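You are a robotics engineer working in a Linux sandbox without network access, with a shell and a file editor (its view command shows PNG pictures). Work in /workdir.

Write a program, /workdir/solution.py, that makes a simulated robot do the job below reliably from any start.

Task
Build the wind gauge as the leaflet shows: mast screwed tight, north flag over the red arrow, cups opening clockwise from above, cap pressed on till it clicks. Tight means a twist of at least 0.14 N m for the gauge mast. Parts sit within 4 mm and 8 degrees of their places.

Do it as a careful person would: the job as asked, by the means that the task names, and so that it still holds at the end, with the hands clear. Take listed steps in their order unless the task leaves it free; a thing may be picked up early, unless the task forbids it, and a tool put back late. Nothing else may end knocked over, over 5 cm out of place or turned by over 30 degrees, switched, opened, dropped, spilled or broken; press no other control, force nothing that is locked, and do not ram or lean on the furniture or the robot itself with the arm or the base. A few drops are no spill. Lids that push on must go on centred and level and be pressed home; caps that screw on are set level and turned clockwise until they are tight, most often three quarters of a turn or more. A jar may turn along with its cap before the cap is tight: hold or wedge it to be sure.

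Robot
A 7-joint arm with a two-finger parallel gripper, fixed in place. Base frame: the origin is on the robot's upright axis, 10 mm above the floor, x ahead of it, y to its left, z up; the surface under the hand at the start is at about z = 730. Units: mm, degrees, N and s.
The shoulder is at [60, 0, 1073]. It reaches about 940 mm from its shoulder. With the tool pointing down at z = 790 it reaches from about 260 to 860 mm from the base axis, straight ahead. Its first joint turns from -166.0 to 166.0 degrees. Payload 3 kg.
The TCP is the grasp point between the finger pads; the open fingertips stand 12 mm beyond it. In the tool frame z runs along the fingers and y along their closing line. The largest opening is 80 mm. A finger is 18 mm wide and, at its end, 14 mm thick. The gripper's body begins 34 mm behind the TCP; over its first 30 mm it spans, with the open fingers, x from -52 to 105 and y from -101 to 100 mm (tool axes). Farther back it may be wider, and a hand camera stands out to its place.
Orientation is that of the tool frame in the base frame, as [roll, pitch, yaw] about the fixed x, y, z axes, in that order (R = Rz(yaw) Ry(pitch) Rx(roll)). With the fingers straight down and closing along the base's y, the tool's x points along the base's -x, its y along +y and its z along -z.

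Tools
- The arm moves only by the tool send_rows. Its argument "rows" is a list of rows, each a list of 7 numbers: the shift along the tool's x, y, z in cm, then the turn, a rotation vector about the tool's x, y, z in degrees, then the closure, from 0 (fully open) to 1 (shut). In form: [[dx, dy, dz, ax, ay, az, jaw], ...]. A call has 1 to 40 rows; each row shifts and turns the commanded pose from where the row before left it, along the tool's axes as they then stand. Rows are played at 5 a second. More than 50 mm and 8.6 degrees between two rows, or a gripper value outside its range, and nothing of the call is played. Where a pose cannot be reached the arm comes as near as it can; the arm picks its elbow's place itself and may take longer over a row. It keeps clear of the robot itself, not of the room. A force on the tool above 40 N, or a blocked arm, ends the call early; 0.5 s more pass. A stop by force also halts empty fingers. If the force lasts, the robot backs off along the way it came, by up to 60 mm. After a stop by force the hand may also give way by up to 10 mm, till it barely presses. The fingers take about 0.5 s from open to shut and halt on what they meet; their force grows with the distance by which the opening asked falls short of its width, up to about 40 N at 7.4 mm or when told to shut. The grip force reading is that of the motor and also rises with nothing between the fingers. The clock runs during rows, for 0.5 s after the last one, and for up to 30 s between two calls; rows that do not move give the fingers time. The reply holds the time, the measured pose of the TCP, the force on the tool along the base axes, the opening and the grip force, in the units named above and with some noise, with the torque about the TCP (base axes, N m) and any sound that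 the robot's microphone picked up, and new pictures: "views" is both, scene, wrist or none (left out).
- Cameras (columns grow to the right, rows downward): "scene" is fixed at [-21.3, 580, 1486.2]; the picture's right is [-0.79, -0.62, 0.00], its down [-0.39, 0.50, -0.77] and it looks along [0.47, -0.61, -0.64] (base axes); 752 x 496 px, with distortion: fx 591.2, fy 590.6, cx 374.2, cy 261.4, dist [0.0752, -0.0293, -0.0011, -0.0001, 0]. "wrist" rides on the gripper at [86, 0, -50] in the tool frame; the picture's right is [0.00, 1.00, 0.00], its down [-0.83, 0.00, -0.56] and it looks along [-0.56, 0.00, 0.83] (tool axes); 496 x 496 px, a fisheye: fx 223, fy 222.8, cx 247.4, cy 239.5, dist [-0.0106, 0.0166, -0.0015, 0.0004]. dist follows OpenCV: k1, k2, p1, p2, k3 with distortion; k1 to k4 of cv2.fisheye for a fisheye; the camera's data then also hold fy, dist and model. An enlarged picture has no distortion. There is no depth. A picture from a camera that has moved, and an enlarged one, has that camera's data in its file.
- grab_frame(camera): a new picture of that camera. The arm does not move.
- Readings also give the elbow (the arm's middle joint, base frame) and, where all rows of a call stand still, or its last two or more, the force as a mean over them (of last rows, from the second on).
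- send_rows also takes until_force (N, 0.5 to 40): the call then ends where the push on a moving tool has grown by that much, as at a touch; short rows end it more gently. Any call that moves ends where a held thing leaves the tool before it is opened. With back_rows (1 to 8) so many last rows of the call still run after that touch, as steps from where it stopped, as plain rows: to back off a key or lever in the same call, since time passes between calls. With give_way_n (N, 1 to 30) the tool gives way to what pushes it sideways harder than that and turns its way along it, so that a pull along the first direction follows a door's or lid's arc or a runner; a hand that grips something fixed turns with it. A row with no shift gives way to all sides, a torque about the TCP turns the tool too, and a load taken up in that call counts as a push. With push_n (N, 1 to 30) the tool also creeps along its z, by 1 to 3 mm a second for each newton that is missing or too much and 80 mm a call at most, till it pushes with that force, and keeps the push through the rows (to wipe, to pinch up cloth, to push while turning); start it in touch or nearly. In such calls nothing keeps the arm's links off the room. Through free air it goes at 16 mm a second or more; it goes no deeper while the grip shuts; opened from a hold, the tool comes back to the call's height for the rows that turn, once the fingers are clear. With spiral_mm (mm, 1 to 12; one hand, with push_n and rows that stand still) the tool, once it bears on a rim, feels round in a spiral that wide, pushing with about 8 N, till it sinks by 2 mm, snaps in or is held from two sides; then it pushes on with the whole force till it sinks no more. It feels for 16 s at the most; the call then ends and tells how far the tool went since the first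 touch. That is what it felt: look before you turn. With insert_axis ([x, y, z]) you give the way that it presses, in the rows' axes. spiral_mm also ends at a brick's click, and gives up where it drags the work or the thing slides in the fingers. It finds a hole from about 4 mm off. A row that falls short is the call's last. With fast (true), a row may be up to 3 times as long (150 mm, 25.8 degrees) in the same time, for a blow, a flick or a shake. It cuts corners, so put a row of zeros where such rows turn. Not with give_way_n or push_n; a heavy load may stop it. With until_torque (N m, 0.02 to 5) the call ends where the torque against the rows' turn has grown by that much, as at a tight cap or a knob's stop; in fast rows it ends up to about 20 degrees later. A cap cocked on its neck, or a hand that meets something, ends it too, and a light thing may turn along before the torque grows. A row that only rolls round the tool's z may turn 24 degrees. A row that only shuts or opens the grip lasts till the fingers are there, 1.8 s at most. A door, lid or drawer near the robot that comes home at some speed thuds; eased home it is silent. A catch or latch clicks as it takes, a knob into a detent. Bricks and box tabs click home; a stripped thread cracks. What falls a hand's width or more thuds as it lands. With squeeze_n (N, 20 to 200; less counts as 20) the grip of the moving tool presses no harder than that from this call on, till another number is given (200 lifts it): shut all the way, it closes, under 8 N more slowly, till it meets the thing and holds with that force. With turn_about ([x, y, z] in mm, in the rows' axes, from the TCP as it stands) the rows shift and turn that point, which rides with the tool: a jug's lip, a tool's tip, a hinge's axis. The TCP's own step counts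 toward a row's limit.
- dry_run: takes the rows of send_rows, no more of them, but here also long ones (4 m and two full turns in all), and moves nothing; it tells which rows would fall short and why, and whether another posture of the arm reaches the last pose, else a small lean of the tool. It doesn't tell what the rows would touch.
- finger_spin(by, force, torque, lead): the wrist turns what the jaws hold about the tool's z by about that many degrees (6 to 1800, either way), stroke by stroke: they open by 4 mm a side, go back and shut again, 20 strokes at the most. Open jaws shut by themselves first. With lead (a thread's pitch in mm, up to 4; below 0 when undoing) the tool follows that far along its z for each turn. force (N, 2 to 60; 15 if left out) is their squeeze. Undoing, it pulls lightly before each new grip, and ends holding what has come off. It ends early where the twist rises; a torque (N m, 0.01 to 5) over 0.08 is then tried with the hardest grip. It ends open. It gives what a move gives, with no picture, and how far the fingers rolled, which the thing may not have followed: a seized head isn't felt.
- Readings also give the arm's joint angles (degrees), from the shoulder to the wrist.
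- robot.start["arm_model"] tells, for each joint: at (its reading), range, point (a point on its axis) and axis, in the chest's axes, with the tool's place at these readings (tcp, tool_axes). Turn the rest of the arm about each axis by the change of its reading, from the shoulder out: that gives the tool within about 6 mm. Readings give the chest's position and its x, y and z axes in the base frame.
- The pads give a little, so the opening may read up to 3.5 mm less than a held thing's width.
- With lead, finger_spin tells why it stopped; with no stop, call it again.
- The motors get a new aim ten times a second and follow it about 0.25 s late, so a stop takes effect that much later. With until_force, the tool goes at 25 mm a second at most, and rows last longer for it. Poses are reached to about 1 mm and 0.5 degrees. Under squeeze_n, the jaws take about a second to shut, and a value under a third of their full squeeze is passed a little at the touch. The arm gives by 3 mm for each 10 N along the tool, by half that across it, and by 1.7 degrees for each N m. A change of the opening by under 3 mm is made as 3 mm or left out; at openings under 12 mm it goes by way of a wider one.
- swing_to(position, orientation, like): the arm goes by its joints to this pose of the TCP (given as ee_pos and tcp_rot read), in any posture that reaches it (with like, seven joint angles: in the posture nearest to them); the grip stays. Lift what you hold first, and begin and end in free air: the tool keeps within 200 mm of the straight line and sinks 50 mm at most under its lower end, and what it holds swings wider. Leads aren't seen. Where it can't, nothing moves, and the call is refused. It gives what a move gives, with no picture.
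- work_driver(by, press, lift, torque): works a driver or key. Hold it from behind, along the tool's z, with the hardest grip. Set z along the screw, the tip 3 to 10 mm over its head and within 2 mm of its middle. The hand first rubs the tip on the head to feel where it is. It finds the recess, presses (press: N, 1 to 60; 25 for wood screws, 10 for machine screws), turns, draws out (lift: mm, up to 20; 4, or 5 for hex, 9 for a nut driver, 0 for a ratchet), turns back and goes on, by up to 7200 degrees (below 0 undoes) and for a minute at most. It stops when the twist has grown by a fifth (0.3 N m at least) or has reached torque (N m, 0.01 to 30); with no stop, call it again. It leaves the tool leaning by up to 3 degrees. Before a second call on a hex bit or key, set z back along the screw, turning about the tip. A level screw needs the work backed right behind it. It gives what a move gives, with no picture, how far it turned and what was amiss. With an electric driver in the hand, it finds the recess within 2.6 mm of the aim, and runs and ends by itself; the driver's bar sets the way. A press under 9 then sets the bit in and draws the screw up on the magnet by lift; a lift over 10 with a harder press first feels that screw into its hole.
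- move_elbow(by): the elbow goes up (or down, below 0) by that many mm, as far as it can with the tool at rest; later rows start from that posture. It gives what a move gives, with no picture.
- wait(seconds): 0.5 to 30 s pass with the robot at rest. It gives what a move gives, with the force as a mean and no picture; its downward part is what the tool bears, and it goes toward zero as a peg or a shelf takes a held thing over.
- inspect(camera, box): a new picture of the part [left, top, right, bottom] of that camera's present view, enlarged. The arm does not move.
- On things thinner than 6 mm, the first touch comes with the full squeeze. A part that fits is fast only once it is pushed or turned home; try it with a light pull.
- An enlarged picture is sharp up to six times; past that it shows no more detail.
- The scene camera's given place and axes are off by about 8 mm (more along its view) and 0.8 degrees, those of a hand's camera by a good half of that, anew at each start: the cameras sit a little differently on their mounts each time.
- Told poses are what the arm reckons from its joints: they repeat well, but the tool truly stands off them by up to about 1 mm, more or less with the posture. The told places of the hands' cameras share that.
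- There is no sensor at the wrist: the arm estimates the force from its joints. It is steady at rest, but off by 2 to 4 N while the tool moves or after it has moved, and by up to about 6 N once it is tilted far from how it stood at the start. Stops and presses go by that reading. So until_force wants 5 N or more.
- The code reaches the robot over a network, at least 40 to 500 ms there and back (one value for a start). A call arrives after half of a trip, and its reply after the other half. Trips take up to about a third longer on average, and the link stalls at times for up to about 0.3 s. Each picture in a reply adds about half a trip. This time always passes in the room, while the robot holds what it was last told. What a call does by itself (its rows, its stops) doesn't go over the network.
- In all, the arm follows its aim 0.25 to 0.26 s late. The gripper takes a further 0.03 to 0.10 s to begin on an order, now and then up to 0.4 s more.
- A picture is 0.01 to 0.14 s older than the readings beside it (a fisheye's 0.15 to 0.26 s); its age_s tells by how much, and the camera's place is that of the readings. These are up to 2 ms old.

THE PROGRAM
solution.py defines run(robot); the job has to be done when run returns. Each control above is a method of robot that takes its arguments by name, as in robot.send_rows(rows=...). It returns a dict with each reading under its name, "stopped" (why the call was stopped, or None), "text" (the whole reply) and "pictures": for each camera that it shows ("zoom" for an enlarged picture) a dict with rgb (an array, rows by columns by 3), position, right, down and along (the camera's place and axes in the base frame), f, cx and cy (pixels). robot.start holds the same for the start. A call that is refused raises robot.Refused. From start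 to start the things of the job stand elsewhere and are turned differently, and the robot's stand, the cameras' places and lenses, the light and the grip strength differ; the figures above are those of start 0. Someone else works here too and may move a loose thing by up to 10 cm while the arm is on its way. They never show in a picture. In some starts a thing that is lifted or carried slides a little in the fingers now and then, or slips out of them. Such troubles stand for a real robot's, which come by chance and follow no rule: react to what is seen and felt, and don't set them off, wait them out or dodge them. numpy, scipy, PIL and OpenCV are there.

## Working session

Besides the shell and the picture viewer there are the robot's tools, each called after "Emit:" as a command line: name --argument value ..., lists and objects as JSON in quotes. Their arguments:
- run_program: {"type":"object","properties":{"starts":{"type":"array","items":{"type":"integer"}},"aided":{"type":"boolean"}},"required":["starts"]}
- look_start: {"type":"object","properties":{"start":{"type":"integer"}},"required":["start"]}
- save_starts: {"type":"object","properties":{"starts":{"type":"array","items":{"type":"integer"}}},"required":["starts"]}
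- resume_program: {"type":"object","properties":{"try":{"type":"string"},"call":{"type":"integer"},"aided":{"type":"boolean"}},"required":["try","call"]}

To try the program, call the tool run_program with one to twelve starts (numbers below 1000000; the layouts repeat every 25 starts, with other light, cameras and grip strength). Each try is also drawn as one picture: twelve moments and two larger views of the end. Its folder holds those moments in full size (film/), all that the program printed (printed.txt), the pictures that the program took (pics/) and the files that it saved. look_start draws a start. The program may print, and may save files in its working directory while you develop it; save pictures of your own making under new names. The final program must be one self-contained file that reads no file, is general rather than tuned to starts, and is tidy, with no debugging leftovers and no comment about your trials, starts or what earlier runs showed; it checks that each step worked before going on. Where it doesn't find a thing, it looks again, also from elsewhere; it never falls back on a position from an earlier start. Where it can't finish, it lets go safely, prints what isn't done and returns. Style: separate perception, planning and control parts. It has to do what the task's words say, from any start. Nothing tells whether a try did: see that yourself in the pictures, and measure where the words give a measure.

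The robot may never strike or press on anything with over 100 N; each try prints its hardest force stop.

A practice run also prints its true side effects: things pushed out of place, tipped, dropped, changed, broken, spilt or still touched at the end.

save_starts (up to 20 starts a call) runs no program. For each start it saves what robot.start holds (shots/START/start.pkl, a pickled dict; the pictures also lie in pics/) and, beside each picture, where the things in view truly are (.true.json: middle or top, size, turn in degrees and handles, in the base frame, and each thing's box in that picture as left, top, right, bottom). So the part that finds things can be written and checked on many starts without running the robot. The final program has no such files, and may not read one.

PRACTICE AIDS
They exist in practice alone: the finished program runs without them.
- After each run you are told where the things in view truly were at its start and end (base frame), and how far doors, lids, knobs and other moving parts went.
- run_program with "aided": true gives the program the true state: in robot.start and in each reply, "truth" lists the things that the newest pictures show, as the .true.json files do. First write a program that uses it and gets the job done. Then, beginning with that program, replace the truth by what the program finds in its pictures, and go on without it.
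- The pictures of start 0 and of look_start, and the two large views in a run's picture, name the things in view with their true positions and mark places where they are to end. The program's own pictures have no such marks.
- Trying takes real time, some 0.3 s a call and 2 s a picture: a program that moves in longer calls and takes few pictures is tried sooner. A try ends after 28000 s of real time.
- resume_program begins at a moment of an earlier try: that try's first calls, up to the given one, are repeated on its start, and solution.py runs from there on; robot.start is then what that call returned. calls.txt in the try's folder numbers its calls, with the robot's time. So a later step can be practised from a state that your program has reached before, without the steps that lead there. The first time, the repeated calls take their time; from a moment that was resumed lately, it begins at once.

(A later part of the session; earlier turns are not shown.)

Emit:
run_program --starts '[152,157,163,165,166,167,168,169,172,178,189,195]'

```text
start 152: the program ran to its end; ended at 2331 s after 1399 calls; force stops 0; side effects: none; picture: runs/032_start152/film.png
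truly, at the start (base frame, mm): compass cross middle [152.0, 759.0, 753.0], turned -22.0 degrees; north flag middle [868.0, 338.0, 756.0], turned 140.0 degrees; east flag middle [569.0, 422.0, 751.0], turned -128.0 degrees; south flag middle [780.0, 285.0, 751.0], turned 145.0 degrees; west flag middle [645.0, 278.0, 751.0], turned -178.0 degrees; brass bearing middle [299.0, 437.0, 751.0], turned -147.0 degrees; vane boom middle [142.0, 599.0, 755.0], turned -39.0 degrees; spacer sleeve middle [504.0, 619.0, 775.0], turned -150.0 degrees; three-armed rotor middle [362.0, 656.0, 755.0], turned -39.0 degrees; vane tail middle [565.0, 258.0, 777.0], turned -39.0 degrees; vane pointer middle [652.0, 188.0, 774.0], turned -39.0 degrees; wind cup middle [476.0, 275.0, 757.0], turned 54.0 degrees; wind cup middle [698.0, 411.0, 757.0], turned 163.0 degrees; wind cup middle [801.0, 173.0, 748.0], turned 139.0 degrees; gauge mast middle [458.0, 338.0, 828.0], turned -39.0 degrees; mast cap middle [395.0, 356.0, 756.0], turned 175.0 degrees
truly, at the end (base frame, mm): compass cross middle [475.0, 519.0, 803.0], turned 50.0 degrees; north flag middle [533.0, 471.0, 823.0], turned -39.0 degrees; east flag middle [428.0, 461.0, 823.0], turned 50.0 degrees; south flag middle [417.0, 567.0, 823.0], turned -40.0 degrees; west flag middle [523.0, 577.0, 823.0], turned -129.0 degrees; brass bearing middle [475.0, 518.0, 863.0], turned 123.0 degrees; vane boom middle [475.0, 518.0, 877.0], turned 142.0 degrees; spacer sleeve middle [475.0, 518.0, 915.0], turned 118.0 degrees; three-armed rotor middle [482.0, 503.0, 953.0], turned -155.0 degrees; vane tail middle [544.0, 465.0, 899.0], turned -38.0 degrees; vane pointer middle [412.0, 567.0, 896.0], turned 142.0 degrees; wind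 cup middle [514.0, 576.0, 985.0], turned 54.0 degrees; wind cup middle [405.0, 523.0, 985.0], turned 174.0 degrees; wind cup middle [507.0, 456.0, 985.0], turned -65.0 degrees; gauge mast middle [475.0, 518.0, 892.0], turned 35.0 degrees; mast cap middle [475.0, 518.0, 974.0], turned -167.0 degrees
Setback: the jaws missed the north flag.
The wind gauge is built.

start 157: the program ran to its end; ended at 2354 s after 1361 calls; force stops 0; side effects: none; picture: runs/032_start157/film.png
truly, at the start (base frame, mm): compass cross middle [382.0, 661.0, 763.0], turned -6.0 degrees; north flag middle [947.0, 116.0, 783.0], turned -35.0 degrees; east flag middle [525.0, 268.0, 762.0], turned 14.0 degrees; south flag middle [583.0, 73.0, 761.0], turned -46.0 degrees; west flag middle [804.0, 241.0, 762.0], turned -37.0 degrees; brass bearing middle [379.0, 375.0, 761.0], turned -13.0 degrees; vane boom middle [225.0, 580.0, 765.0], turned 120.0 degrees; spacer sleeve middle [624.0, 285.0, 785.0], turned 74.0 degrees; three-armed rotor middle [506.0, 543.0, 765.0], turned -51.0 degrees; vane tail middle [621.0, 111.0, 788.0], turned -51.0 degrees; vane pointer middle [692.0, 24.0, 785.0], turned -51.0 degrees; wind cup middle [816.0, 337.0, 764.0], turned -58.0 degrees; wind cup middle [666.0, -18.0, 767.0], turned -77.0 degrees; wind cup middle [898.0, 76.0, 767.0], turned -74.0 degrees; gauge mast middle [533.0, 211.0, 838.0], turned -51.0 degrees; mast cap middle [452.0, 256.0, 766.0], turned 52.0 degrees
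truly, at the end (base frame, mm): compass cross middle [585.0, 381.0, 813.0], turned -52.0 degrees; north flag middle [631.0, 322.0, 834.0], turned -52.0 degrees; east flag middle [526.0, 335.0, 834.0], turned 37.0 degrees; south flag middle [540.0, 441.0, 834.0], turned 128.0 degrees; west flag middle [645.0, 427.0, 834.0], turned -142.0 degrees; brass bearing middle [585.0, 381.0, 873.0], turned -59.0 degrees; vane boom middle [585.0, 381.0, 887.0], turned 129.0 degrees; spacer sleeve middle [585.0, 381.0, 925.0], turned 125.0 degrees; three-armed rotor middle [590.0, 364.0, 963.0], turned -166.0 degrees; vane tail middle [640.0, 313.0, 910.0], turned -51.0 degrees; vane pointer middle [535.0, 443.0, 907.0], turned 129.0 degrees; wind cup middle [635.0, 430.0, 995.0], turned 43.0 degrees; wind cup middle [518.0, 400.0, 995.0], turned 162.0 degrees; wind cup middle [605.0, 313.0, 996.0], turned -76.0 degrees; gauge mast middle [585.0, 381.0, 902.0], turned 68.0 degrees; mast cap middle [585.0, 381.0, 985.0], turned 163.0 degrees
Setback: a swing was stopped.
The wind gauge is built.

start 163: the program ran to its end; ended at 2638 s after 1449 calls; force stops 0; side effects: none; picture: runs/032_start163/film.png
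truly, at the start (base frame, mm): compass cross middle [129.0, 672.0, 763.0], turned 140.0 degrees; north flag middle [827.0, 284.0, 755.0], turned 120.0 degrees; east flag middle [269.0, 393.0, 761.0], turned 13.0 degrees; south flag middle [744.0, 257.0, 761.0], turned -145.0 degrees; west flag middle [594.0, 42.0, 761.0], turned 171.0 degrees; brass bearing middle [378.0, 215.0, 761.0], turned 141.0 degrees; vane boom middle [41.0, 570.0, 765.0], turned 147.0 degrees; spacer sleeve middle [436.0, 561.0, 785.0], turned -146.0 degrees; three-armed rotor middle [312.0, 584.0, 765.0], turned -43.0 degrees; vane tail middle [489.0, 173.0, 788.0], turned -43.0 degrees; vane pointer middle [571.0, 97.0, 784.0], turned -43.0 degrees; wind cup middle [498.0, 223.0, 767.0], turned 73.0 degrees; wind cup middle [655.0, 78.0, 767.0], turned -33.0 degrees; wind cup middle [621.0, 164.0, 767.0], turned -44.0 degrees; gauge mast middle [388.0, 260.0, 838.0], turned -43.0 degrees; mast cap middle [287.0, 329.0, 766.0], turned 31.0 degrees
truly, at the end (base frame, mm): compass cross middle [418.0, 435.0, 813.0], turned 136.0 degrees; north flag middle [472.0, 383.0, 833.0], turned -45.0 degrees; east flag middle [366.0, 381.0, 833.0], turned 46.0 degrees; south flag middle [364.0, 487.0, 833.0], turned -44.0 degrees; west flag middle [470.0, 488.0, 833.0], turned 46.0 degrees; brass bearing middle [418.0, 435.0, 873.0], turned 159.0 degrees; vane boom middle [418.0, 435.0, 887.0], turned 137.0 degrees; spacer sleeve middle [418.0, 435.0, 925.0], turned 173.0 degrees; three-armed rotor middle [424.0, 418.0, 963.0], turned -159.0 degrees; vane tail middle [482.0, 375.0, 910.0], turned -43.0 degrees; vane pointer middle [360.0, 489.0, 906.0], turned 137.0 degrees; wind cup middle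 [461.0, 490.0, 995.0], turned 51.0 degrees; wind cup middle [349.0, 444.0, 995.0], turned 171.0 degrees; wind cup middle [444.0, 369.0, 995.0], turned -69.0 degrees; gauge mast middle [417.0, 435.0, 902.0], turned -31.0 degrees; mast cap middle [417.0, 435.0, 984.0], turned 18.0 degrees
Setback: the brass bearing is no longer where it lay.
Setback: the vane boom has not come up with the hand.
Setback: the hand met something on its way out.
The wind gauge is built.

start 165: the program ran to its end; ended at 2868 s after 1639 calls; force stops 0; side effects: none; picture: runs/032_start165/film.png
truly, at the start (base frame, mm): compass cross middle [151.0, 824.0, 755.0], turned 11.0 degrees; north flag middle [746.0, 345.0, 754.0], turned 125.0 degrees; east flag middle [351.0, 454.0, 754.0], turned 49.0 degrees; south flag middle [689.0, 212.0, 754.0], turned 140.0 degrees; west flag middle [686.0, 265.0, 754.0], turned 96.0 degrees; brass bearing middle [241.0, 557.0, 753.0], turned 15.0 degrees; vane boom middle [114.0, 586.0, 757.0], turned 126.0 degrees; spacer sleeve middle [453.0, 402.0, 777.0], turned -58.0 degrees; three-armed rotor middle [361.0, 660.0, 757.0], turned -39.0 degrees; vane tail middle [565.0, 263.0, 780.0], turned -39.0 degrees; vane pointer middle [653.0, 193.0, 777.0], turned -39.0 degrees; wind cup middle [466.0, 276.0, 759.0], turned -127.0 degrees; wind cup middle [645.0, 108.0, 758.0], turned 0.0 degrees; wind cup middle [720.0, 129.0, 759.0], turned -42.0 degrees; gauge mast middle [458.0, 342.0, 831.0], turned -39.0 degrees; mast cap middle [255.0, 500.0, 758.0], turned 83.0 degrees
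truly, at the end (base frame, mm): compass cross middle [477.0, 523.0, 805.0], turned 140.0 degrees; north flag middle [535.0, 475.0, 826.0], turned 140.0 degrees; east flag middle [429.0, 465.0, 826.0], turned 50.0 degrees; south flag middle [419.0, 571.0, 826.0], turned -40.0 degrees; west flag middle [525.0, 580.0, 826.0], turned 50.0 degrees; brass bearing middle [476.0, 523.0, 865.0], turned -75.0 degrees; vane boom middle [476.0, 523.0, 879.0], turned 141.0 degrees; spacer sleeve middle [476.0, 522.0, 917.0], turned 99.0 degrees; three-armed rotor middle [484.0, 507.0, 955.0], turned -152.0 degrees; vane tail middle [545.0, 468.0, 902.0], turned -39.0 degrees; vane pointer middle [414.0, 573.0, 899.0], turned 141.0 degrees; wind cup middle [512.0, 583.0, 987.0], turned 58.0 degrees; wind cup middle [406.0, 523.0, 987.0], turned 178.0 degrees; wind cup middle [512.0, 462.0, 988.0], turned -62.0 degrees; gauge mast middle [476.0, 523.0, 895.0], turned 160.0 degrees; mast cap middle [476.0, 523.0, 977.0], turned 179.0 degrees
Setback: a swing was stopped.
Setback: the wind cup doesn't find its way in.
Setback: a swing was stopped.
Setback: there is no clear way out for the hand.
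The wind gauge is built.

start 166: the program ran to its end; ended at 2240 s after 1285 calls; force stops 0; side effects: none; picture: runs/032_start166/film.png
truly, at the start (base frame, mm): compass cross middle [203.0, 691.0, 753.0], turned 3.0 degrees; north flag middle [793.0, 186.0, 752.0], turned 119.0 degrees; east flag middle [510.0, 301.0, 752.0], turned -167.0 degrees; south flag middle [770.0, 269.0, 752.0], turned 50.0 degrees; west flag middle [643.0, 48.0, 752.0], turned 162.0 degrees; brass bearing middle [183.0, 434.0, 751.0], turned -167.0 degrees; vane boom middle [56.0, 594.0, 755.0], turned 143.0 degrees; spacer sleeve middle [434.0, 317.0, 775.0], turned 122.0 degrees; three-armed rotor middle [345.0, 594.0, 755.0], turned -42.0 degrees; vane tail middle [527.0, 186.0, 778.0], turned -42.0 degrees; vane pointer middle [611.0, 111.0, 775.0], turned -42.0 degrees; wind cup middle [656.0, 358.0, 757.0], turned 128.0 degrees; wind cup middle [548.0, 97.0, 757.0], turned 127.0 degrees; wind cup middle [705.0, 78.0, 757.0], turned -178.0 degrees; gauge mast middle [425.0, 271.0, 829.0], turned -42.0 degrees; mast cap middle [279.0, 532.0, 756.0], turned -117.0 degrees
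truly, at the end (base frame, mm): compass cross middle [450.0, 452.0, 803.0], turned 137.0 degrees; north flag middle [505.0, 401.0, 824.0], turned -43.0 degrees; east flag middle [399.0, 397.0, 824.0], turned 47.0 degrees; south flag middle [395.0, 503.0, 824.0], turned -42.0 degrees; west flag middle [501.0, 508.0, 824.0], turned 47.0 degrees; brass bearing middle [450.0, 452.0, 863.0], turned 99.0 degrees; vane boom middle [450.0, 452.0, 877.0], turned 138.0 degrees; spacer sleeve middle [450.0, 452.0, 915.0], turned -162.0 degrees; three-armed rotor middle [433.0, 455.0, 953.0], turned 80.0 degrees; vane tail middle [515.0, 393.0, 900.0], turned -42.0 degrees; vane pointer middle [391.0, 506.0, 897.0], turned 138.0 degrees; wind cup middle [380.0, 462.0, 986.0], turned 170.0 degrees; wind cup middle [476.0, 387.0, 985.0], turned -70.0 degrees; wind cup middle [493.0, 508.0, 985.0], turned 50.0 degrees; gauge mast middle [450.0, 452.0, 893.0], turned -72.0 degrees; mast cap middle [450.0, 452.0, 975.0], turned -59.0 degrees
Setback: the brass bearing is no longer where it lay.
The wind gauge is built.

start 167: the program ran to its end; ended at 2837 s after 1566 calls; force stops 0; side effects: none; picture: runs/032_start167/film.png
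truly, at the start (base frame, mm): compass cross middle [317.0, 766.0, 750.0], turned 4.0 degrees; north flag middle [669.0, 177.0, 749.0], turned 95.0 degrees; east flag middle [751.0, 559.0, 741.0], turned -48.0 degrees; south flag middle [779.0, 239.0, 749.0], turned 102.0 degrees; west flag middle [717.0, 296.0, 749.0], turned 34.0 degrees; brass bearing middle [447.0, 420.0, 748.0], turned 38.0 degrees; vane boom middle [176.0, 644.0, 752.0], turned 167.0 degrees; spacer sleeve middle [416.0, 540.0, 772.0], turned 43.0 degrees; three-armed rotor middle [459.0, 670.0, 752.0], turned -41.0 degrees; vane tail middle [645.0, 264.0, 775.0], turned -41.0 degrees; vane pointer middle [729.0, 190.0, 772.0], turned -41.0 degrees; wind cup middle [643.0, 336.0, 754.0], turned 171.0 degrees; wind cup middle [808.0, 181.0, 754.0], turned 21.0 degrees; wind cup middle [874.0, 289.0, 754.0], turned 51.0 degrees; gauge mast middle [542.0, 348.0, 825.0], turned -41.0 degrees; mast cap middle [469.0, 351.0, 753.0], turned -129.0 degrees
truly, at the end (base frame, mm): compass cross middle [565.0, 525.0, 800.0], turned -42.0 degrees; north flag middle [621.0, 475.0, 821.0], turned 137.0 degrees; east flag middle [515.0, 470.0, 821.0], turned -132.0 degrees; south flag middle [510.0, 576.0, 821.0], turned 138.0 degrees; west flag middle [615.0, 581.0, 821.0], turned -133.0 degrees; vane boom middle [565.0, 526.0, 874.0], turned 138.0 degrees; spacer sleeve middle [565.0, 526.0, 912.0], turned 38.0 degrees; three-armed rotor middle [575.0, 539.0, 950.0], turned -37.0 degrees; vane tail middle [630.0, 466.0, 897.0], turned -42.0 degrees; vane pointer middle [506.0, 580.0, 894.0], turned 138.0 degrees; wind cup middle [495.0, 530.0, 982.0], turned 173.0 degrees; wind cup middle [593.0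, 462.0, 982.0], turned -65.0 degrees; wind cup middle [606.0, 582.0, 982.0], turned 53.0 degrees; gauge mast middle [565.0, 526.0, 889.0], turned -161.0 degrees; mast cap middle [565.0, 526.0, 972.0], turned -7.0 degrees; wind gauge base middle [565.0, 526.0, 780.0], turned -41.0 degrees
Setback: the west flag has not come up with the hand.
Setback: a swing was stopped.
Setback: the vane boom has not come up with the hand.
Setback: the vane boom is no longer where it lay.
The wind gauge is built.

start 168: the program ran to its end; ended at 2302 s after 1335 calls; force stops 0; side effects: none; picture: runs/032_start168/film.png
truly, at the start (base frame, mm): compass cross middle [139.0, 685.0, 750.0], turned -170.0 degrees; north flag middle [713.0, 205.0, 748.0], turned 124.0 degrees; east flag middle [300.0, 460.0, 748.0], turned 58.0 degrees; south flag middle [646.0, 201.0, 748.0], turned -92.0 degrees; west flag middle [673.0, 93.0, 748.0], turned -148.0 degrees; brass bearing middle [354.0, 286.0, 748.0], turned 74.0 degrees; vane boom middle [94.0, 491.0, 752.0], turned -55.0 degrees; spacer sleeve middle [343.0, 352.0, 772.0], turned -135.0 degrees; three-armed rotor middle [333.0, 553.0, 752.0], turned -41.0 degrees; vane tail middle [522.0, 148.0, 775.0], turned -41.0 degrees; vane pointer middle [607.0, 75.0, 772.0], turned -41.0 degrees; wind cup middle [646.0, 342.0, 754.0], turned 48.0 degrees; wind cup middle [604.0, 122.0, 754.0], turned 56.0 degrees; wind cup middle [686.0, 28.0, 754.0], turned -102.0 degrees; gauge mast middle [418.0, 232.0, 825.0], turned -41.0 degrees; mast cap middle [205.0, 408.0, 753.0], turned -119.0 degrees
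truly, at the end (base frame, mm): compass cross middle [441.0, 411.0, 800.0], turned 48.0 degrees; north flag middle [497.0, 360.0, 821.0], turned -42.0 degrees; east flag middle [391.0, 355.0, 821.0], turned 48.0 degrees; south flag middle [385.0, 462.0, 821.0], turned 138.0 degrees; west flag middle [491.0, 467.0, 821.0], turned 48.0 degrees; brass bearing middle [441.0, 411.0, 860.0], turned -65.0 degrees; vane boom middle [441.0, 411.0, 874.0], turned 138.0 degrees; spacer sleeve middle [441.0, 411.0, 912.0], turned -32.0 degrees; three-armed rotor middle [447.0, 395.0, 950.0], turned -160.0 degrees; vane tail middle [506.0, 353.0, 897.0], turned -42.0 degrees; vane pointer middle [381.0, 464.0, 894.0], turned 138.0 degrees; wind cup middle [466.0, 345.0, 982.0], turned -70.0 degrees; wind cup middle [483.0, 466.0, 982.0], turned 50.0 degrees; wind cup middle [372.0, 422.0, 982.0], turned 170.0 degrees; gauge mast middle [441.0, 411.0, 889.0], turned -48.0 degrees; mast cap middle [441.0, 411.0, 971.0], turned -135.0 degrees
Setback: the spacer sleeve is no longer where it lay.
The wind gauge is built.

start 169: the simulator could not run this start; take another

start 172: the program ran to its end; ended at 2462 s after 1435 calls; force stops 0; side effects: none; picture: runs/032_start172/film.png
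truly, at the start (base frame, mm): compass cross middle [299.0, 680.0, 755.0], turned -77.0 degrees; north flag middle [797.0, -82.0, 766.0], turned -19.0 degrees; east flag middle [702.0, 228.0, 753.0], turned -137.0 degrees; south flag middle [768.0, 185.0, 753.0], turned 120.0 degrees; west flag middle [701.0, -69.0, 753.0], turned 16.0 degrees; brass bearing middle [398.0, 251.0, 753.0], turned 158.0 degrees; vane boom middle [204.0, 446.0, 757.0], turned -71.0 degrees; spacer sleeve middle [528.0, 210.0, 777.0], turned 112.0 degrees; three-armed rotor middle [486.0, 489.0, 757.0], turned -47.0 degrees; vane tail middle [633.0, 67.0, 780.0], turned -47.0 degrees; vane pointer middle [710.0, -14.0, 777.0], turned -47.0 degrees; wind cup middle [654.0, 171.0, 759.0], turned -136.0 degrees; wind cup middle [791.0, 217.0, 761.0], turned 74.0 degrees; wind cup middle [784.0, 88.0, 759.0], turned -61.0 degrees; gauge mast middle [539.0, 161.0, 830.0], turned -47.0 degrees; mast cap middle [622.0, 142.0, 758.0], turned -136.0 degrees
truly, at the end (base frame, mm): compass cross middle [579.0, 336.0, 805.0], turned -47.0 degrees; north flag middle [630.0, 282.0, 826.0], turned 133.0 degrees; east flag middle [524.0, 285.0, 826.0], turned 43.0 degrees; south flag middle [528.0, 391.0, 826.0], turned -47.0 degrees; west flag middle [634.0, 388.0, 826.0], turned 43.0 degrees; brass bearing middle [579.0, 336.0, 865.0], turned 93.0 degrees; vane boom middle [579.0, 336.0, 879.0], turned 132.0 degrees; spacer sleeve middle [579.0, 336.0, 917.0], turned 95.0 degrees; three-armed rotor middle [583.0, 319.0, 955.0], turned -167.0 degrees; vane tail middle [637.0, 271.0, 902.0], turned -48.0 degrees; vane pointer middle [525.0, 395.0, 899.0], turned 133.0 degrees; wind cup middle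 [597.0, 268.0, 987.0], turned -77.0 degrees; wind cup middle [511.0, 354.0, 987.0], turned 163.0 degrees; wind cup middle [629.0, 385.0, 987.0], turned 43.0 degrees; gauge mast middle [579.0, 336.0, 894.0], turned 119.0 degrees; mast cap middle [579.0, 336.0, 976.0], turned -168.0 degrees
Setback: the wind cup is no longer where it lay.
Setback: the wind cup has not come up with the hand.
The wind gauge is built.

start 178: the program ran to its end; ended at 3022 s after 1698 calls; force stops 0; side effects: none; picture: runs/032_start178/film.png
truly, at the start (base frame, mm): compass cross middle [274.0, 810.0, 748.0], turned -104.0 degrees; north flag middle [679.0, 209.0, 746.0], turned -82.0 degrees; east flag middle [711.0, 543.0, 737.0], turned -56.0 degrees; south flag middle [709.0, 329.0, 746.0], turned 135.0 degrees; west flag middle [609.0, 207.0, 746.0], turned -131.0 degrees; brass bearing middle [295.0, 469.0, 746.0], turned -23.0 degrees; vane boom middle [175.0, 636.0, 750.0], turned -57.0 degrees; spacer sleeve middle [464.0, 422.0, 770.0], turned 35.0 degrees; three-armed rotor middle [430.0, 673.0, 750.0], turned -48.0 degrees; vane tail middle [564.0, 247.0, 772.0], turned -48.0 degrees; vane pointer middle [639.0, 163.0, 769.0], turned -48.0 degrees; wind cup middle [389.0, 440.0, 752.0], turned 167.0 degrees; wind cup middle [581.0, 143.0, 752.0], turned -27.0 degrees; wind cup middle [842.0, 271.0, 756.0], turned 177.0 degrees; gauge mast middle [472.0, 343.0, 823.0], turned -48.0 degrees; mast cap middle [247.0, 541.0, 751.0], turned -25.0 degrees
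truly, at the end (base frame, mm): compass cross middle [520.0, 519.0, 798.0], turned 40.0 degrees; north flag middle [569.0, 461.0, 818.0], turned 130.0 degrees; east flag middle [463.0, 471.0, 818.0], turned -141.0 degrees; south flag middle [472.0, 577.0, 818.0], turned -50.0 degrees; west flag middle [578.0, 567.0, 818.0], turned -140.0 degrees; brass bearing middle [520.0, 519.0, 858.0], turned 34.0 degrees; vane boom middle [520.0, 519.0, 872.0], turned -49.0 degrees; spacer sleeve middle [520.0, 519.0, 910.0], turned 160.0 degrees; three-armed rotor middle [525.0, 502.0, 948.0], turned -164.0 degrees; vane tail middle [577.0, 453.0, 894.0], turned -49.0 degrees; vane pointer middle [467.0, 579.0, 891.0], turned 131.0 degrees; wind cup middle [452.0, 534.0, 980.0], turned 164.0 degrees; wind cup middle [567.0, 570.0, 980.0], turned 46.0 degrees; wind cup middle [541.0, 452.0, 980.0], turned -74.0 degrees; gauge mast middle [520.0, 519.0, 887.0], turned -162.0 degrees; mast cap middle [520.0, 519.0, 969.0], turned -43.0 degrees
Setback: the three-armed rotor has not come up with the hand.
Setback: a swing was stopped.
Setback: the wind cup is no longer where it lay.
Setback: the arm has no way to a pose.
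The wind gauge is built.

start 189: the program ran to its end; ended at 2832 s after 1546 calls; force stops 1, the hardest at 40 N; side effects: none; picture: runs/032_start189/film.png
truly, at the start (base frame, mm): compass cross middle [184.0, 661.0, 760.0], turned 29.0 degrees; north flag middle [834.0, 104.0, 757.0], turned 101.0 degrees; east flag middle [721.0, 451.0, 749.0], turned -42.0 degrees; south flag middle [728.0, 281.0, 758.0], turned -152.0 degrees; west flag middle [799.0, 256.0, 758.0], turned 35.0 degrees; brass bearing middle [458.0, 199.0, 758.0], turned -87.0 degrees; vane boom middle [148.0, 463.0, 762.0], turned -61.0 degrees; spacer sleeve middle [479.0, 309.0, 782.0], turned 129.0 degrees; three-armed rotor middle [396.0, 549.0, 762.0], turned -38.0 degrees; vane tail middle [603.0, 153.0, 784.0], turned -38.0 degrees; vane pointer middle [690.0, 83.0, 781.0], turned -38.0 degrees; wind cup middle [694.0, 355.0, 764.0], turned -108.0 degrees; wind cup middle [811.0, 283.0, 767.0], turned 61.0 degrees; wind cup middle [911.0, 261.0, 770.0], turned 1.0 degrees; gauge mast middle [495.0, 232.0, 835.0], turned -38.0 degrees; mast cap middle [310.0, 338.0, 763.0], turned -86.0 degrees
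truly, at the end (base frame, mm): compass cross middle [509.0, 410.0, 810.0], turned 50.0 degrees; north flag middle [567.0, 362.0, 830.0], turned -40.0 degrees; east flag middle [461.0, 353.0, 830.0], turned -130.0 degrees; south flag middle [452.0, 459.0, 830.0], turned 140.0 degrees; west flag middle [558.0, 468.0, 830.0], turned -130.0 degrees; brass bearing middle [509.0, 410.0, 870.0], turned -4.0 degrees; vane boom middle [509.0, 410.0, 884.0], turned 141.0 degrees; spacer sleeve middle [509.0, 410.0, 921.0], turned -7.0 degrees; three-armed rotor middle [519.0, 424.0, 959.0], turned -36.0 degrees; vane tail middle [578.0, 355.0, 906.0], turned -39.0 degrees; vane pointer middle [446.0, 460.0, 903.0], turned 141.0 degrees; wind cup middle [439.0, 414.0, 992.0], turned 174.0 degrees; wind cup middle [547.0, 469.0, 992.0], turned 54.0 degrees; wind cup middle [541.0, 347.0, 992.0], turned -66.0 degrees; gauge mast middle [509.0, 410.0, 899.0], turned 114.0 degrees; mast cap middle [509.0, 410.0, 981.0], turned -96.0 degrees
Setback: the hand has no way to take the wind cup.
Setback: the hand has no way to take the wind cup.
Setback: the hand has no way to take the wind cup.
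Setback: the hand has no way to take the wind cup.
Setback: the hand has no way to take the wind cup.
Setback: the jaws missed the wind cup.
The wind gauge is built.

start 195: the simulator could not run this start; take another
```

```bash
cd /workdir; ls -d runs/032*; for s in 169 195; do ls -la runs/032_start$s 2>&1 | head; done; free -m
```

```text
runs/032_start152
runs/032_start157
runs/032_start163
runs/032_start165
runs/032_start166
runs/032_start167
runs/032_start168
runs/032_start169
runs/032_start172
runs/032_start178
runs/032_start189
runs/032_start195
total 156
drwxr-xr-x   4 agent agent   4096 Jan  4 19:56 .
drwxr-xr-x 135 agent agent   4096 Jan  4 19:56 ..
drwxr-xr-x   2 agent agent   4096 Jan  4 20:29 .link
drwxr-xr-x   2 agent agent   4096 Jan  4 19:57 pics
-rw-r--r--   1 agent agent      0 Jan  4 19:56 printed.txt
-rw-r--r--   1 agent agent 142766 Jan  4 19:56 solution.py
total 272
drwxr-xr-x   4 agent agent   4096 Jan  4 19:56 .
drwxr-xr-x 135 agent agent   4096 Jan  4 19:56 ..
drwxr-xr-x   2 agent agent  81920 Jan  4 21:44 .link
drwxr-xr-x   2 agent agent  32768 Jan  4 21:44 pics
-rw-r--r--   1 agent agent    863 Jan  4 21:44 printed.txt
-rw-r--r--   1 agent agent 142766 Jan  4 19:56 solution.py
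               total        used        free      shared  buff/cache   available
Mem:            3984         439        3361          13         479        3545
Swap:              0           0           0
```

View /workdir/runs/032_start189/film.png

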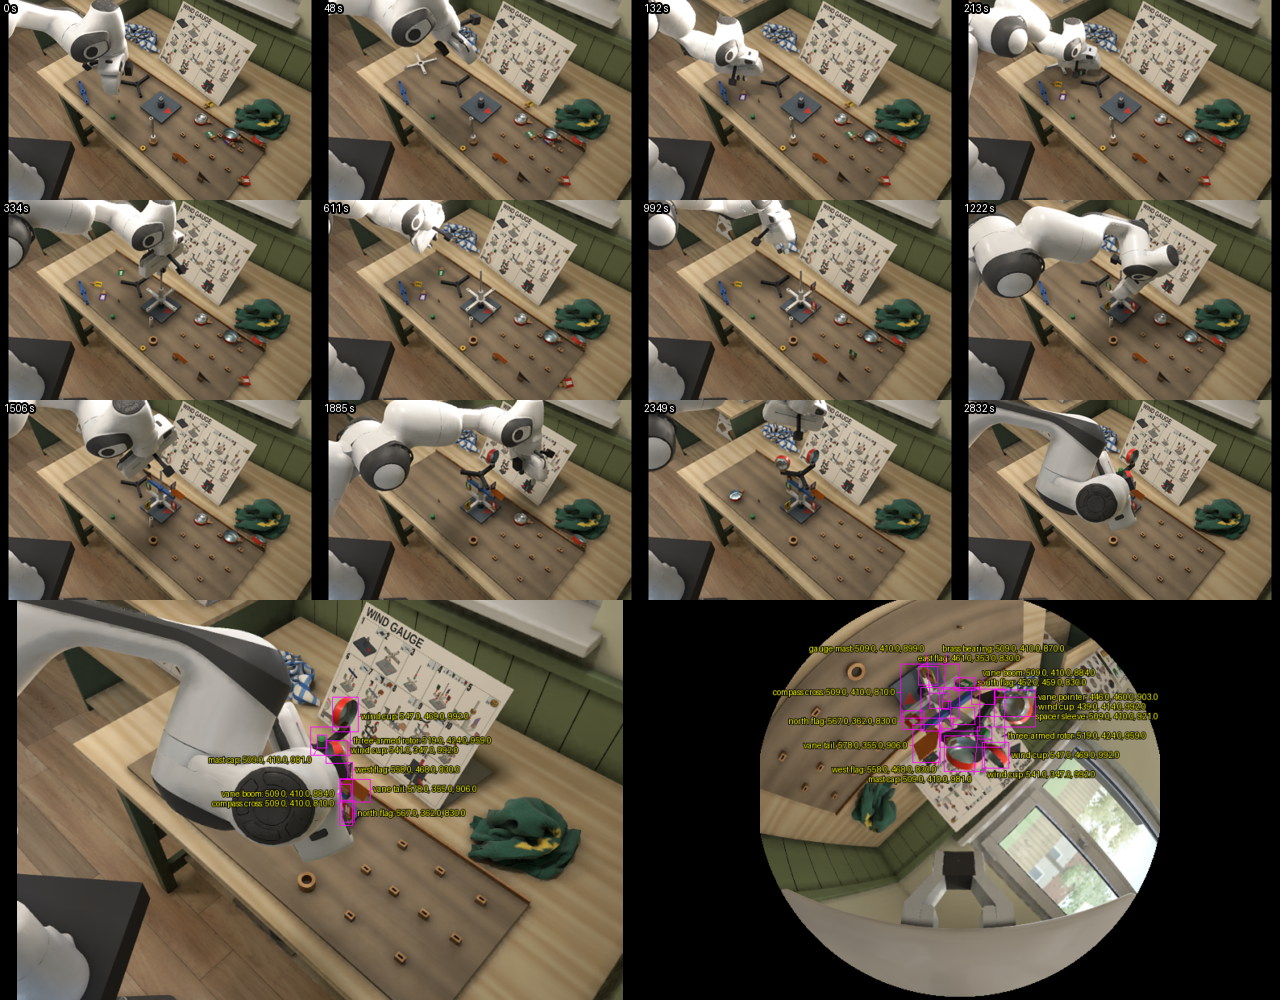

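```bash
cd /workdir && cat runs/032_start195/printed.txt; ls runs/032_start195/pics | wc -l; ls -la --time-style=full-iso runs/032_start195/pics | tail -6; ls -la --time-style=full-iso runs/032_start195/.link | tail -5; ls runs/032_start195/.link | wc -l; echo; ls -la --time-style=full-iso runs/032_start169/pics runs/032_start169/.link | tail -30; ls -la --time-style=full-iso runs/032_start*/film.png
```

```text
Setback: the arm has no way to a pose.
Setback: a swing was stopped.
Setback: the spacer sleeve is nowhere to be seen.
Setback: the jaws missed the spacer sleeve.
Setback: the spacer sleeve is no longer where it lay.
Setback: the hand has no way to take the spacer sleeve.
Setback: the hand has no way to take the spacer sleeve.
Setback: the hand has no way to take the spacer sleeve.
Setback: the hand has no way to take the spacer sleeve.
Setback: the spacer sleeve is nowhere to be seen.
Setback: the spacer sleeve is nowhere to be seen.
Setback: the spacer sleeve is nowhere to be seen.
Setback: the jaws missed the spacer sleeve.
Setback: the spacer sleeve is nowhere to be seen.
Setback: the spacer sleeve is nowhere to be seen.
Setback: the jaws missed the spacer sleeve.
Not done: spacer sleeve, three-armed rotor, wind cup, wind cup, wind cup, mast cap.
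812
-rw-r--r-- 1 agent agent    195 1970-01-01 00:00:00.000000000 +0000 993_zoom.json
-rw-r--r-- 1 agent agent 276974 1970-01-01 00:00:00.000000000 +0000 993_zoom.png
-rw-r--r-- 1 agent agent    196 1970-01-01 00:00:00.000000000 +0000 996_zoom.json
-rw-r--r-- 1 agent agent 308462 1970-01-01 00:00:00.000000000 +0000 996_zoom.png
-rw-r--r-- 1 agent agent    200 1970-01-01 00:00:00.000000000 +0000 999_zoom.json
-rw-r--r-- 1 agent agent 306958 1970-01-01 00:00:00.000000000 +0000 999_zoom.png
-rw-r--r-- 1 agent agent    57 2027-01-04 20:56:36.566098275 +0000 call998
-rw-r--r-- 1 agent agent    92 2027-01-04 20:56:37.473004594 +0000 call999
-rw-r--r-- 1 agent agent     2 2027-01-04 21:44:13.650486704 +0000 end
-rw-r--r-- 1 agent agent     6 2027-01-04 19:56:02.944892509 +0000 pid
-rw-r--r-- 1 agent agent     0 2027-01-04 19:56:04.418212999 +0000 up
3250

-rw-r--r-- 1 agent agent    194 1970-01-01 00:00:00.000000000 +0000 011_zoom.json
-rw-r--r-- 1 agent agent 302816 1970-01-01 00:00:00.000000000 +0000 011_zoom.png
-rw-r--r-- 1 agent agent    200 1970-01-01 00:00:00.000000000 +0000 015_zoom.json
-rw-r--r-- 1 agent agent 273174 1970-01-01 00:00:00.000000000 +0000 015_zoom.png
-rw-r--r-- 1 agent agent    199 1970-01-01 00:00:00.000000000 +0000 016_zoom.json
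-rw-r--r-- 1 agent agent 301615 1970-01-01 00:00:00.000000000 +0000 016_zoom.png
-rw-r--r-- 1 agent agent    198 1970-01-01 00:00:00.000000000 +0000 019_zoom.json
-rw-r--r-- 1 agent agent 250468 1970-01-01 00:00:00.000000000 +0000 019_zoom.png
-rw-r--r-- 1 agent agent    197 1970-01-01 00:00:00.000000000 +0000 020_zoom.json
-rw-r--r-- 1 agent agent 303808 1970-01-01 00:00:00.000000000 +0000 020_zoom.png
-rw-r--r-- 1 agent agent    197 1970-01-01 00:00:00.000000000 +0000 024_zoom.json
-rw-r--r-- 1 agent agent 251573 1970-01-01 00:00:00.000000000 +0000 024_zoom.png
-rw-r--r-- 1 agent agent    196 1970-01-01 00:00:00.000000000 +0000 025_zoom.json
-rw-r--r-- 1 agent agent 279528 1970-01-01 00:00:00.000000000 +0000 025_zoom.png
-rw-r--r-- 1 agent agent    196 1970-01-01 00:00:00.000000000 +0000 029_zoom.json
-rw-r--r-- 1 agent agent 279495 1970-01-01 00:00:00.000000000 +0000 029_zoom.png
-rw-r--r-- 1 agent agent    195 1970-01-01 00:00:00.000000000 +0000 030_zoom.json
-rw-r--r-- 1 agent agent 350329 1970-01-01 00:00:00.000000000 +0000 030_zoom.png
-rw-r--r-- 1 agent agent    197 1970-01-01 00:00:00.000000000 +0000 034_zoom.json
-rw-r--r-- 1 agent agent 318168 1970-01-01 00:00:00.000000000 +0000 034_zoom.png
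-rw-r--r-- 1 agent agent    197 1970-01-01 00:00:00.000000000 +0000 038_zoom.json
-rw-r--r-- 1 agent agent 307993 1970-01-01 00:00:00.000000000 +0000 038_zoom.png
-rw-r--r-- 1 agent agent    198 1970-01-01 00:00:00.000000000 +0000 041_zoom.json
-rw-r--r-- 1 agent agent 318044 1970-01-01 00:00:00.000000000 +0000 041_zoom.png
-rw-r--r-- 1 agent agent    198 1970-01-01 00:00:00.000000000 +0000 045_zoom.json
-rw-r--r-- 1 agent agent 298238 1970-01-01 00:00:00.000000000 +0000 045_zoom.png
-rw-r--r-- 1 agent agent    199 1970-01-01 00:00:00.000000000 +0000 048_zoom.json
-rw-r--r-- 1 agent agent 310101 1970-01-01 00:00:00.000000000 +0000 048_zoom.png
-rw-r--r-- 1 agent agent    196 1970-01-01 00:00:00.000000000 +0000 052_zoom.json
-rw-r--r-- 1 agent agent 327623 1970-01-01 00:00:00.000000000 +0000 052_zoom.png
-rw-r--r-- 1 agent agent 1680654 1970-01-01 00:00:00.000000000 +0000 runs/032_start152/film.png
-rw-r--r-- 1 agent agent 1576583 1970-01-01 00:00:00.000000000 +0000 runs/032_start157/film.png
-rw-r--r-- 1 agent agent 1737208 1970-01-01 00:00:00.000000000 +0000 runs/032_start163/film.png
-rw-r--r-- 1 agent agent 1745558 1970-01-01 00:00:00.000000000 +0000 runs/032_start165/film.png
-rw-r--r-- 1 agent agent 1478266 1970-01-01 00:00:00.000000000 +0000 runs/032_start166/film.png
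-rw-r--r-- 1 agent agent 1737682 1970-01-01 00:00:00.000000000 +0000 runs/032_start167/film.png
-rw-r--r-- 1 agent agent 1684911 1970-01-01 00:00:00.000000000 +0000 runs/032_start168/film.png
-rw-r--r-- 1 agent agent 1602295 1970-01-01 00:00:00.000000000 +0000 runs/032_start172/film.png
-rw-r--r-- 1 agent agent 1571086 1970-01-01 00:00:00.000000000 +0000 runs/032_start178/film.png
-rw-r--r-- 1 agent agent 1735663 1970-01-01 00:00:00.000000000 +0000 runs/032_start189/film.png
```

```bash
cd /workdir && ls runs/032_start195/pics/*.png | sed 's/.*\///; s/_.*//' | sort -n | tr '\n' ' '; cat dev/mont.py; cat runs/032_start195/pics/993_zoom.json
```

```text
000 000 001 005 010 011 015 016 019 020 024 025 029 030 034 038 041 045 049 052 056 060 066 074 088 091 097 104 117 121 124 127 133 140 145 158 161 164 168 171 174 178 181 186 193 198 210 215 218 221 243 248 281 285 288 291 294 298 303 309 321 324 327 330 336 342 348 359 363 366 369 372 375 380 387 392 402 405 409 412 415 418 423 429 441 444 447 451 457 464 470 480 484 487 491 494 497 503 509 514 526 529 532 535 538 541 546 553 564 567 570 573 578 585 591 601 604 607 610 613 616 622 628 634 645 648 651 655 658 661 664 667 672 678 684 695 698 701 704 707 710 713 716 719 722 728 734 741 752 755 758 761 764 767 770 773 778 785 791 805 808 811 814 817 820 823 826 846 849 852 855 860 866 872 887 890 893 896 899 902 905 908 911 914 917 920 923 926 929 933 936 939 942 945 950 956 962 963 969 970 977 980 983 987 990 993 996 999 1005 1011 1016 1017 1023 1024 1032 1035 1038 1041 1045 1048 1051 1054 1059 1065 1074 1078 1081 1084 1087 1090 1093 1096 1099 1103 1106 1109 1112 1115 1118 1121 1124 1128 1131 1135 1138 1141 1144 1147 1150 1153 1158 1180 1183 1187 1190 1195 1199 1202 1205 1208 1211 1214 1217 1220 1223 1226 1230 1233 1236 1239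 1244 1250 1261 1264 1267 1271 1274 1277 1280 1283 1286 1289 1292 1295 1298 1301 1304 1308 1311 1314 1317 1320 1323 1326 1329 1332 1335 1338 1341 1344 1347 1350 1354 1357 1360 1363 1366 1369 1372 1375 1378 1381 1384 1387 1390 1393 1396 1399 1402 1405 1409 1412 1415 1418 1421 1424 1427 1430 1433 1436 1439 1442 1445 1448 1451 1454 1457 1460 1464 1467 1470 1473 1476 1479 1482 1485 1488 1493 1514 1517 1520 1523 1526 1529 1532 1535 1538 1541 1545 1548 1551 1554 1557 1560 1563 1566 1569 1572 1575 1578 1581 1584 1587 1590 1593 1596 1600 1603 1606 1609 1612 1615 1618 1621 1624 1627 1630 1633 1636 1639 1642 1645 1648 1651 1654 1657 1661 1664 1667 1670 1673 1676 1679 1682 1685 1690 import sys
from PIL import Image, ImageDraw
out,cols,size=sys.argv[1],int(sys.argv[2]),int(sys.argv[3]); fs=sys.argv[4:]
ims=[Image.open(f).convert('RGB') for f in fs]
ims=[i.resize((size,int(size*i.height/i.width)),Image.LANCZOS) for i in ims]
h=max(i.height for i in ims)
W=Image.new('RGB',(cols*size,h*((len(ims)+cols-1)//cols)))
for k,i in enumerate(ims):
    ImageDraw.Draw(i).text((3,3),fs[k].split('/')[-1][:-4],fill=(255,255,0))
    W.paste(i,((k%cols)*size,(k//cols)*h))
W.save(out)
{"position": [483.9, 160.9, 1044.1], "right": [-0.3515, 0.9361, -0.004], "down": [0.7246, 0.2747, 0.6321], "along": [0.5928, 0.2193, -0.775], "f": 927.1, "cx": 242.5, "cy": 504.6, "age_s": 0.204}
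```

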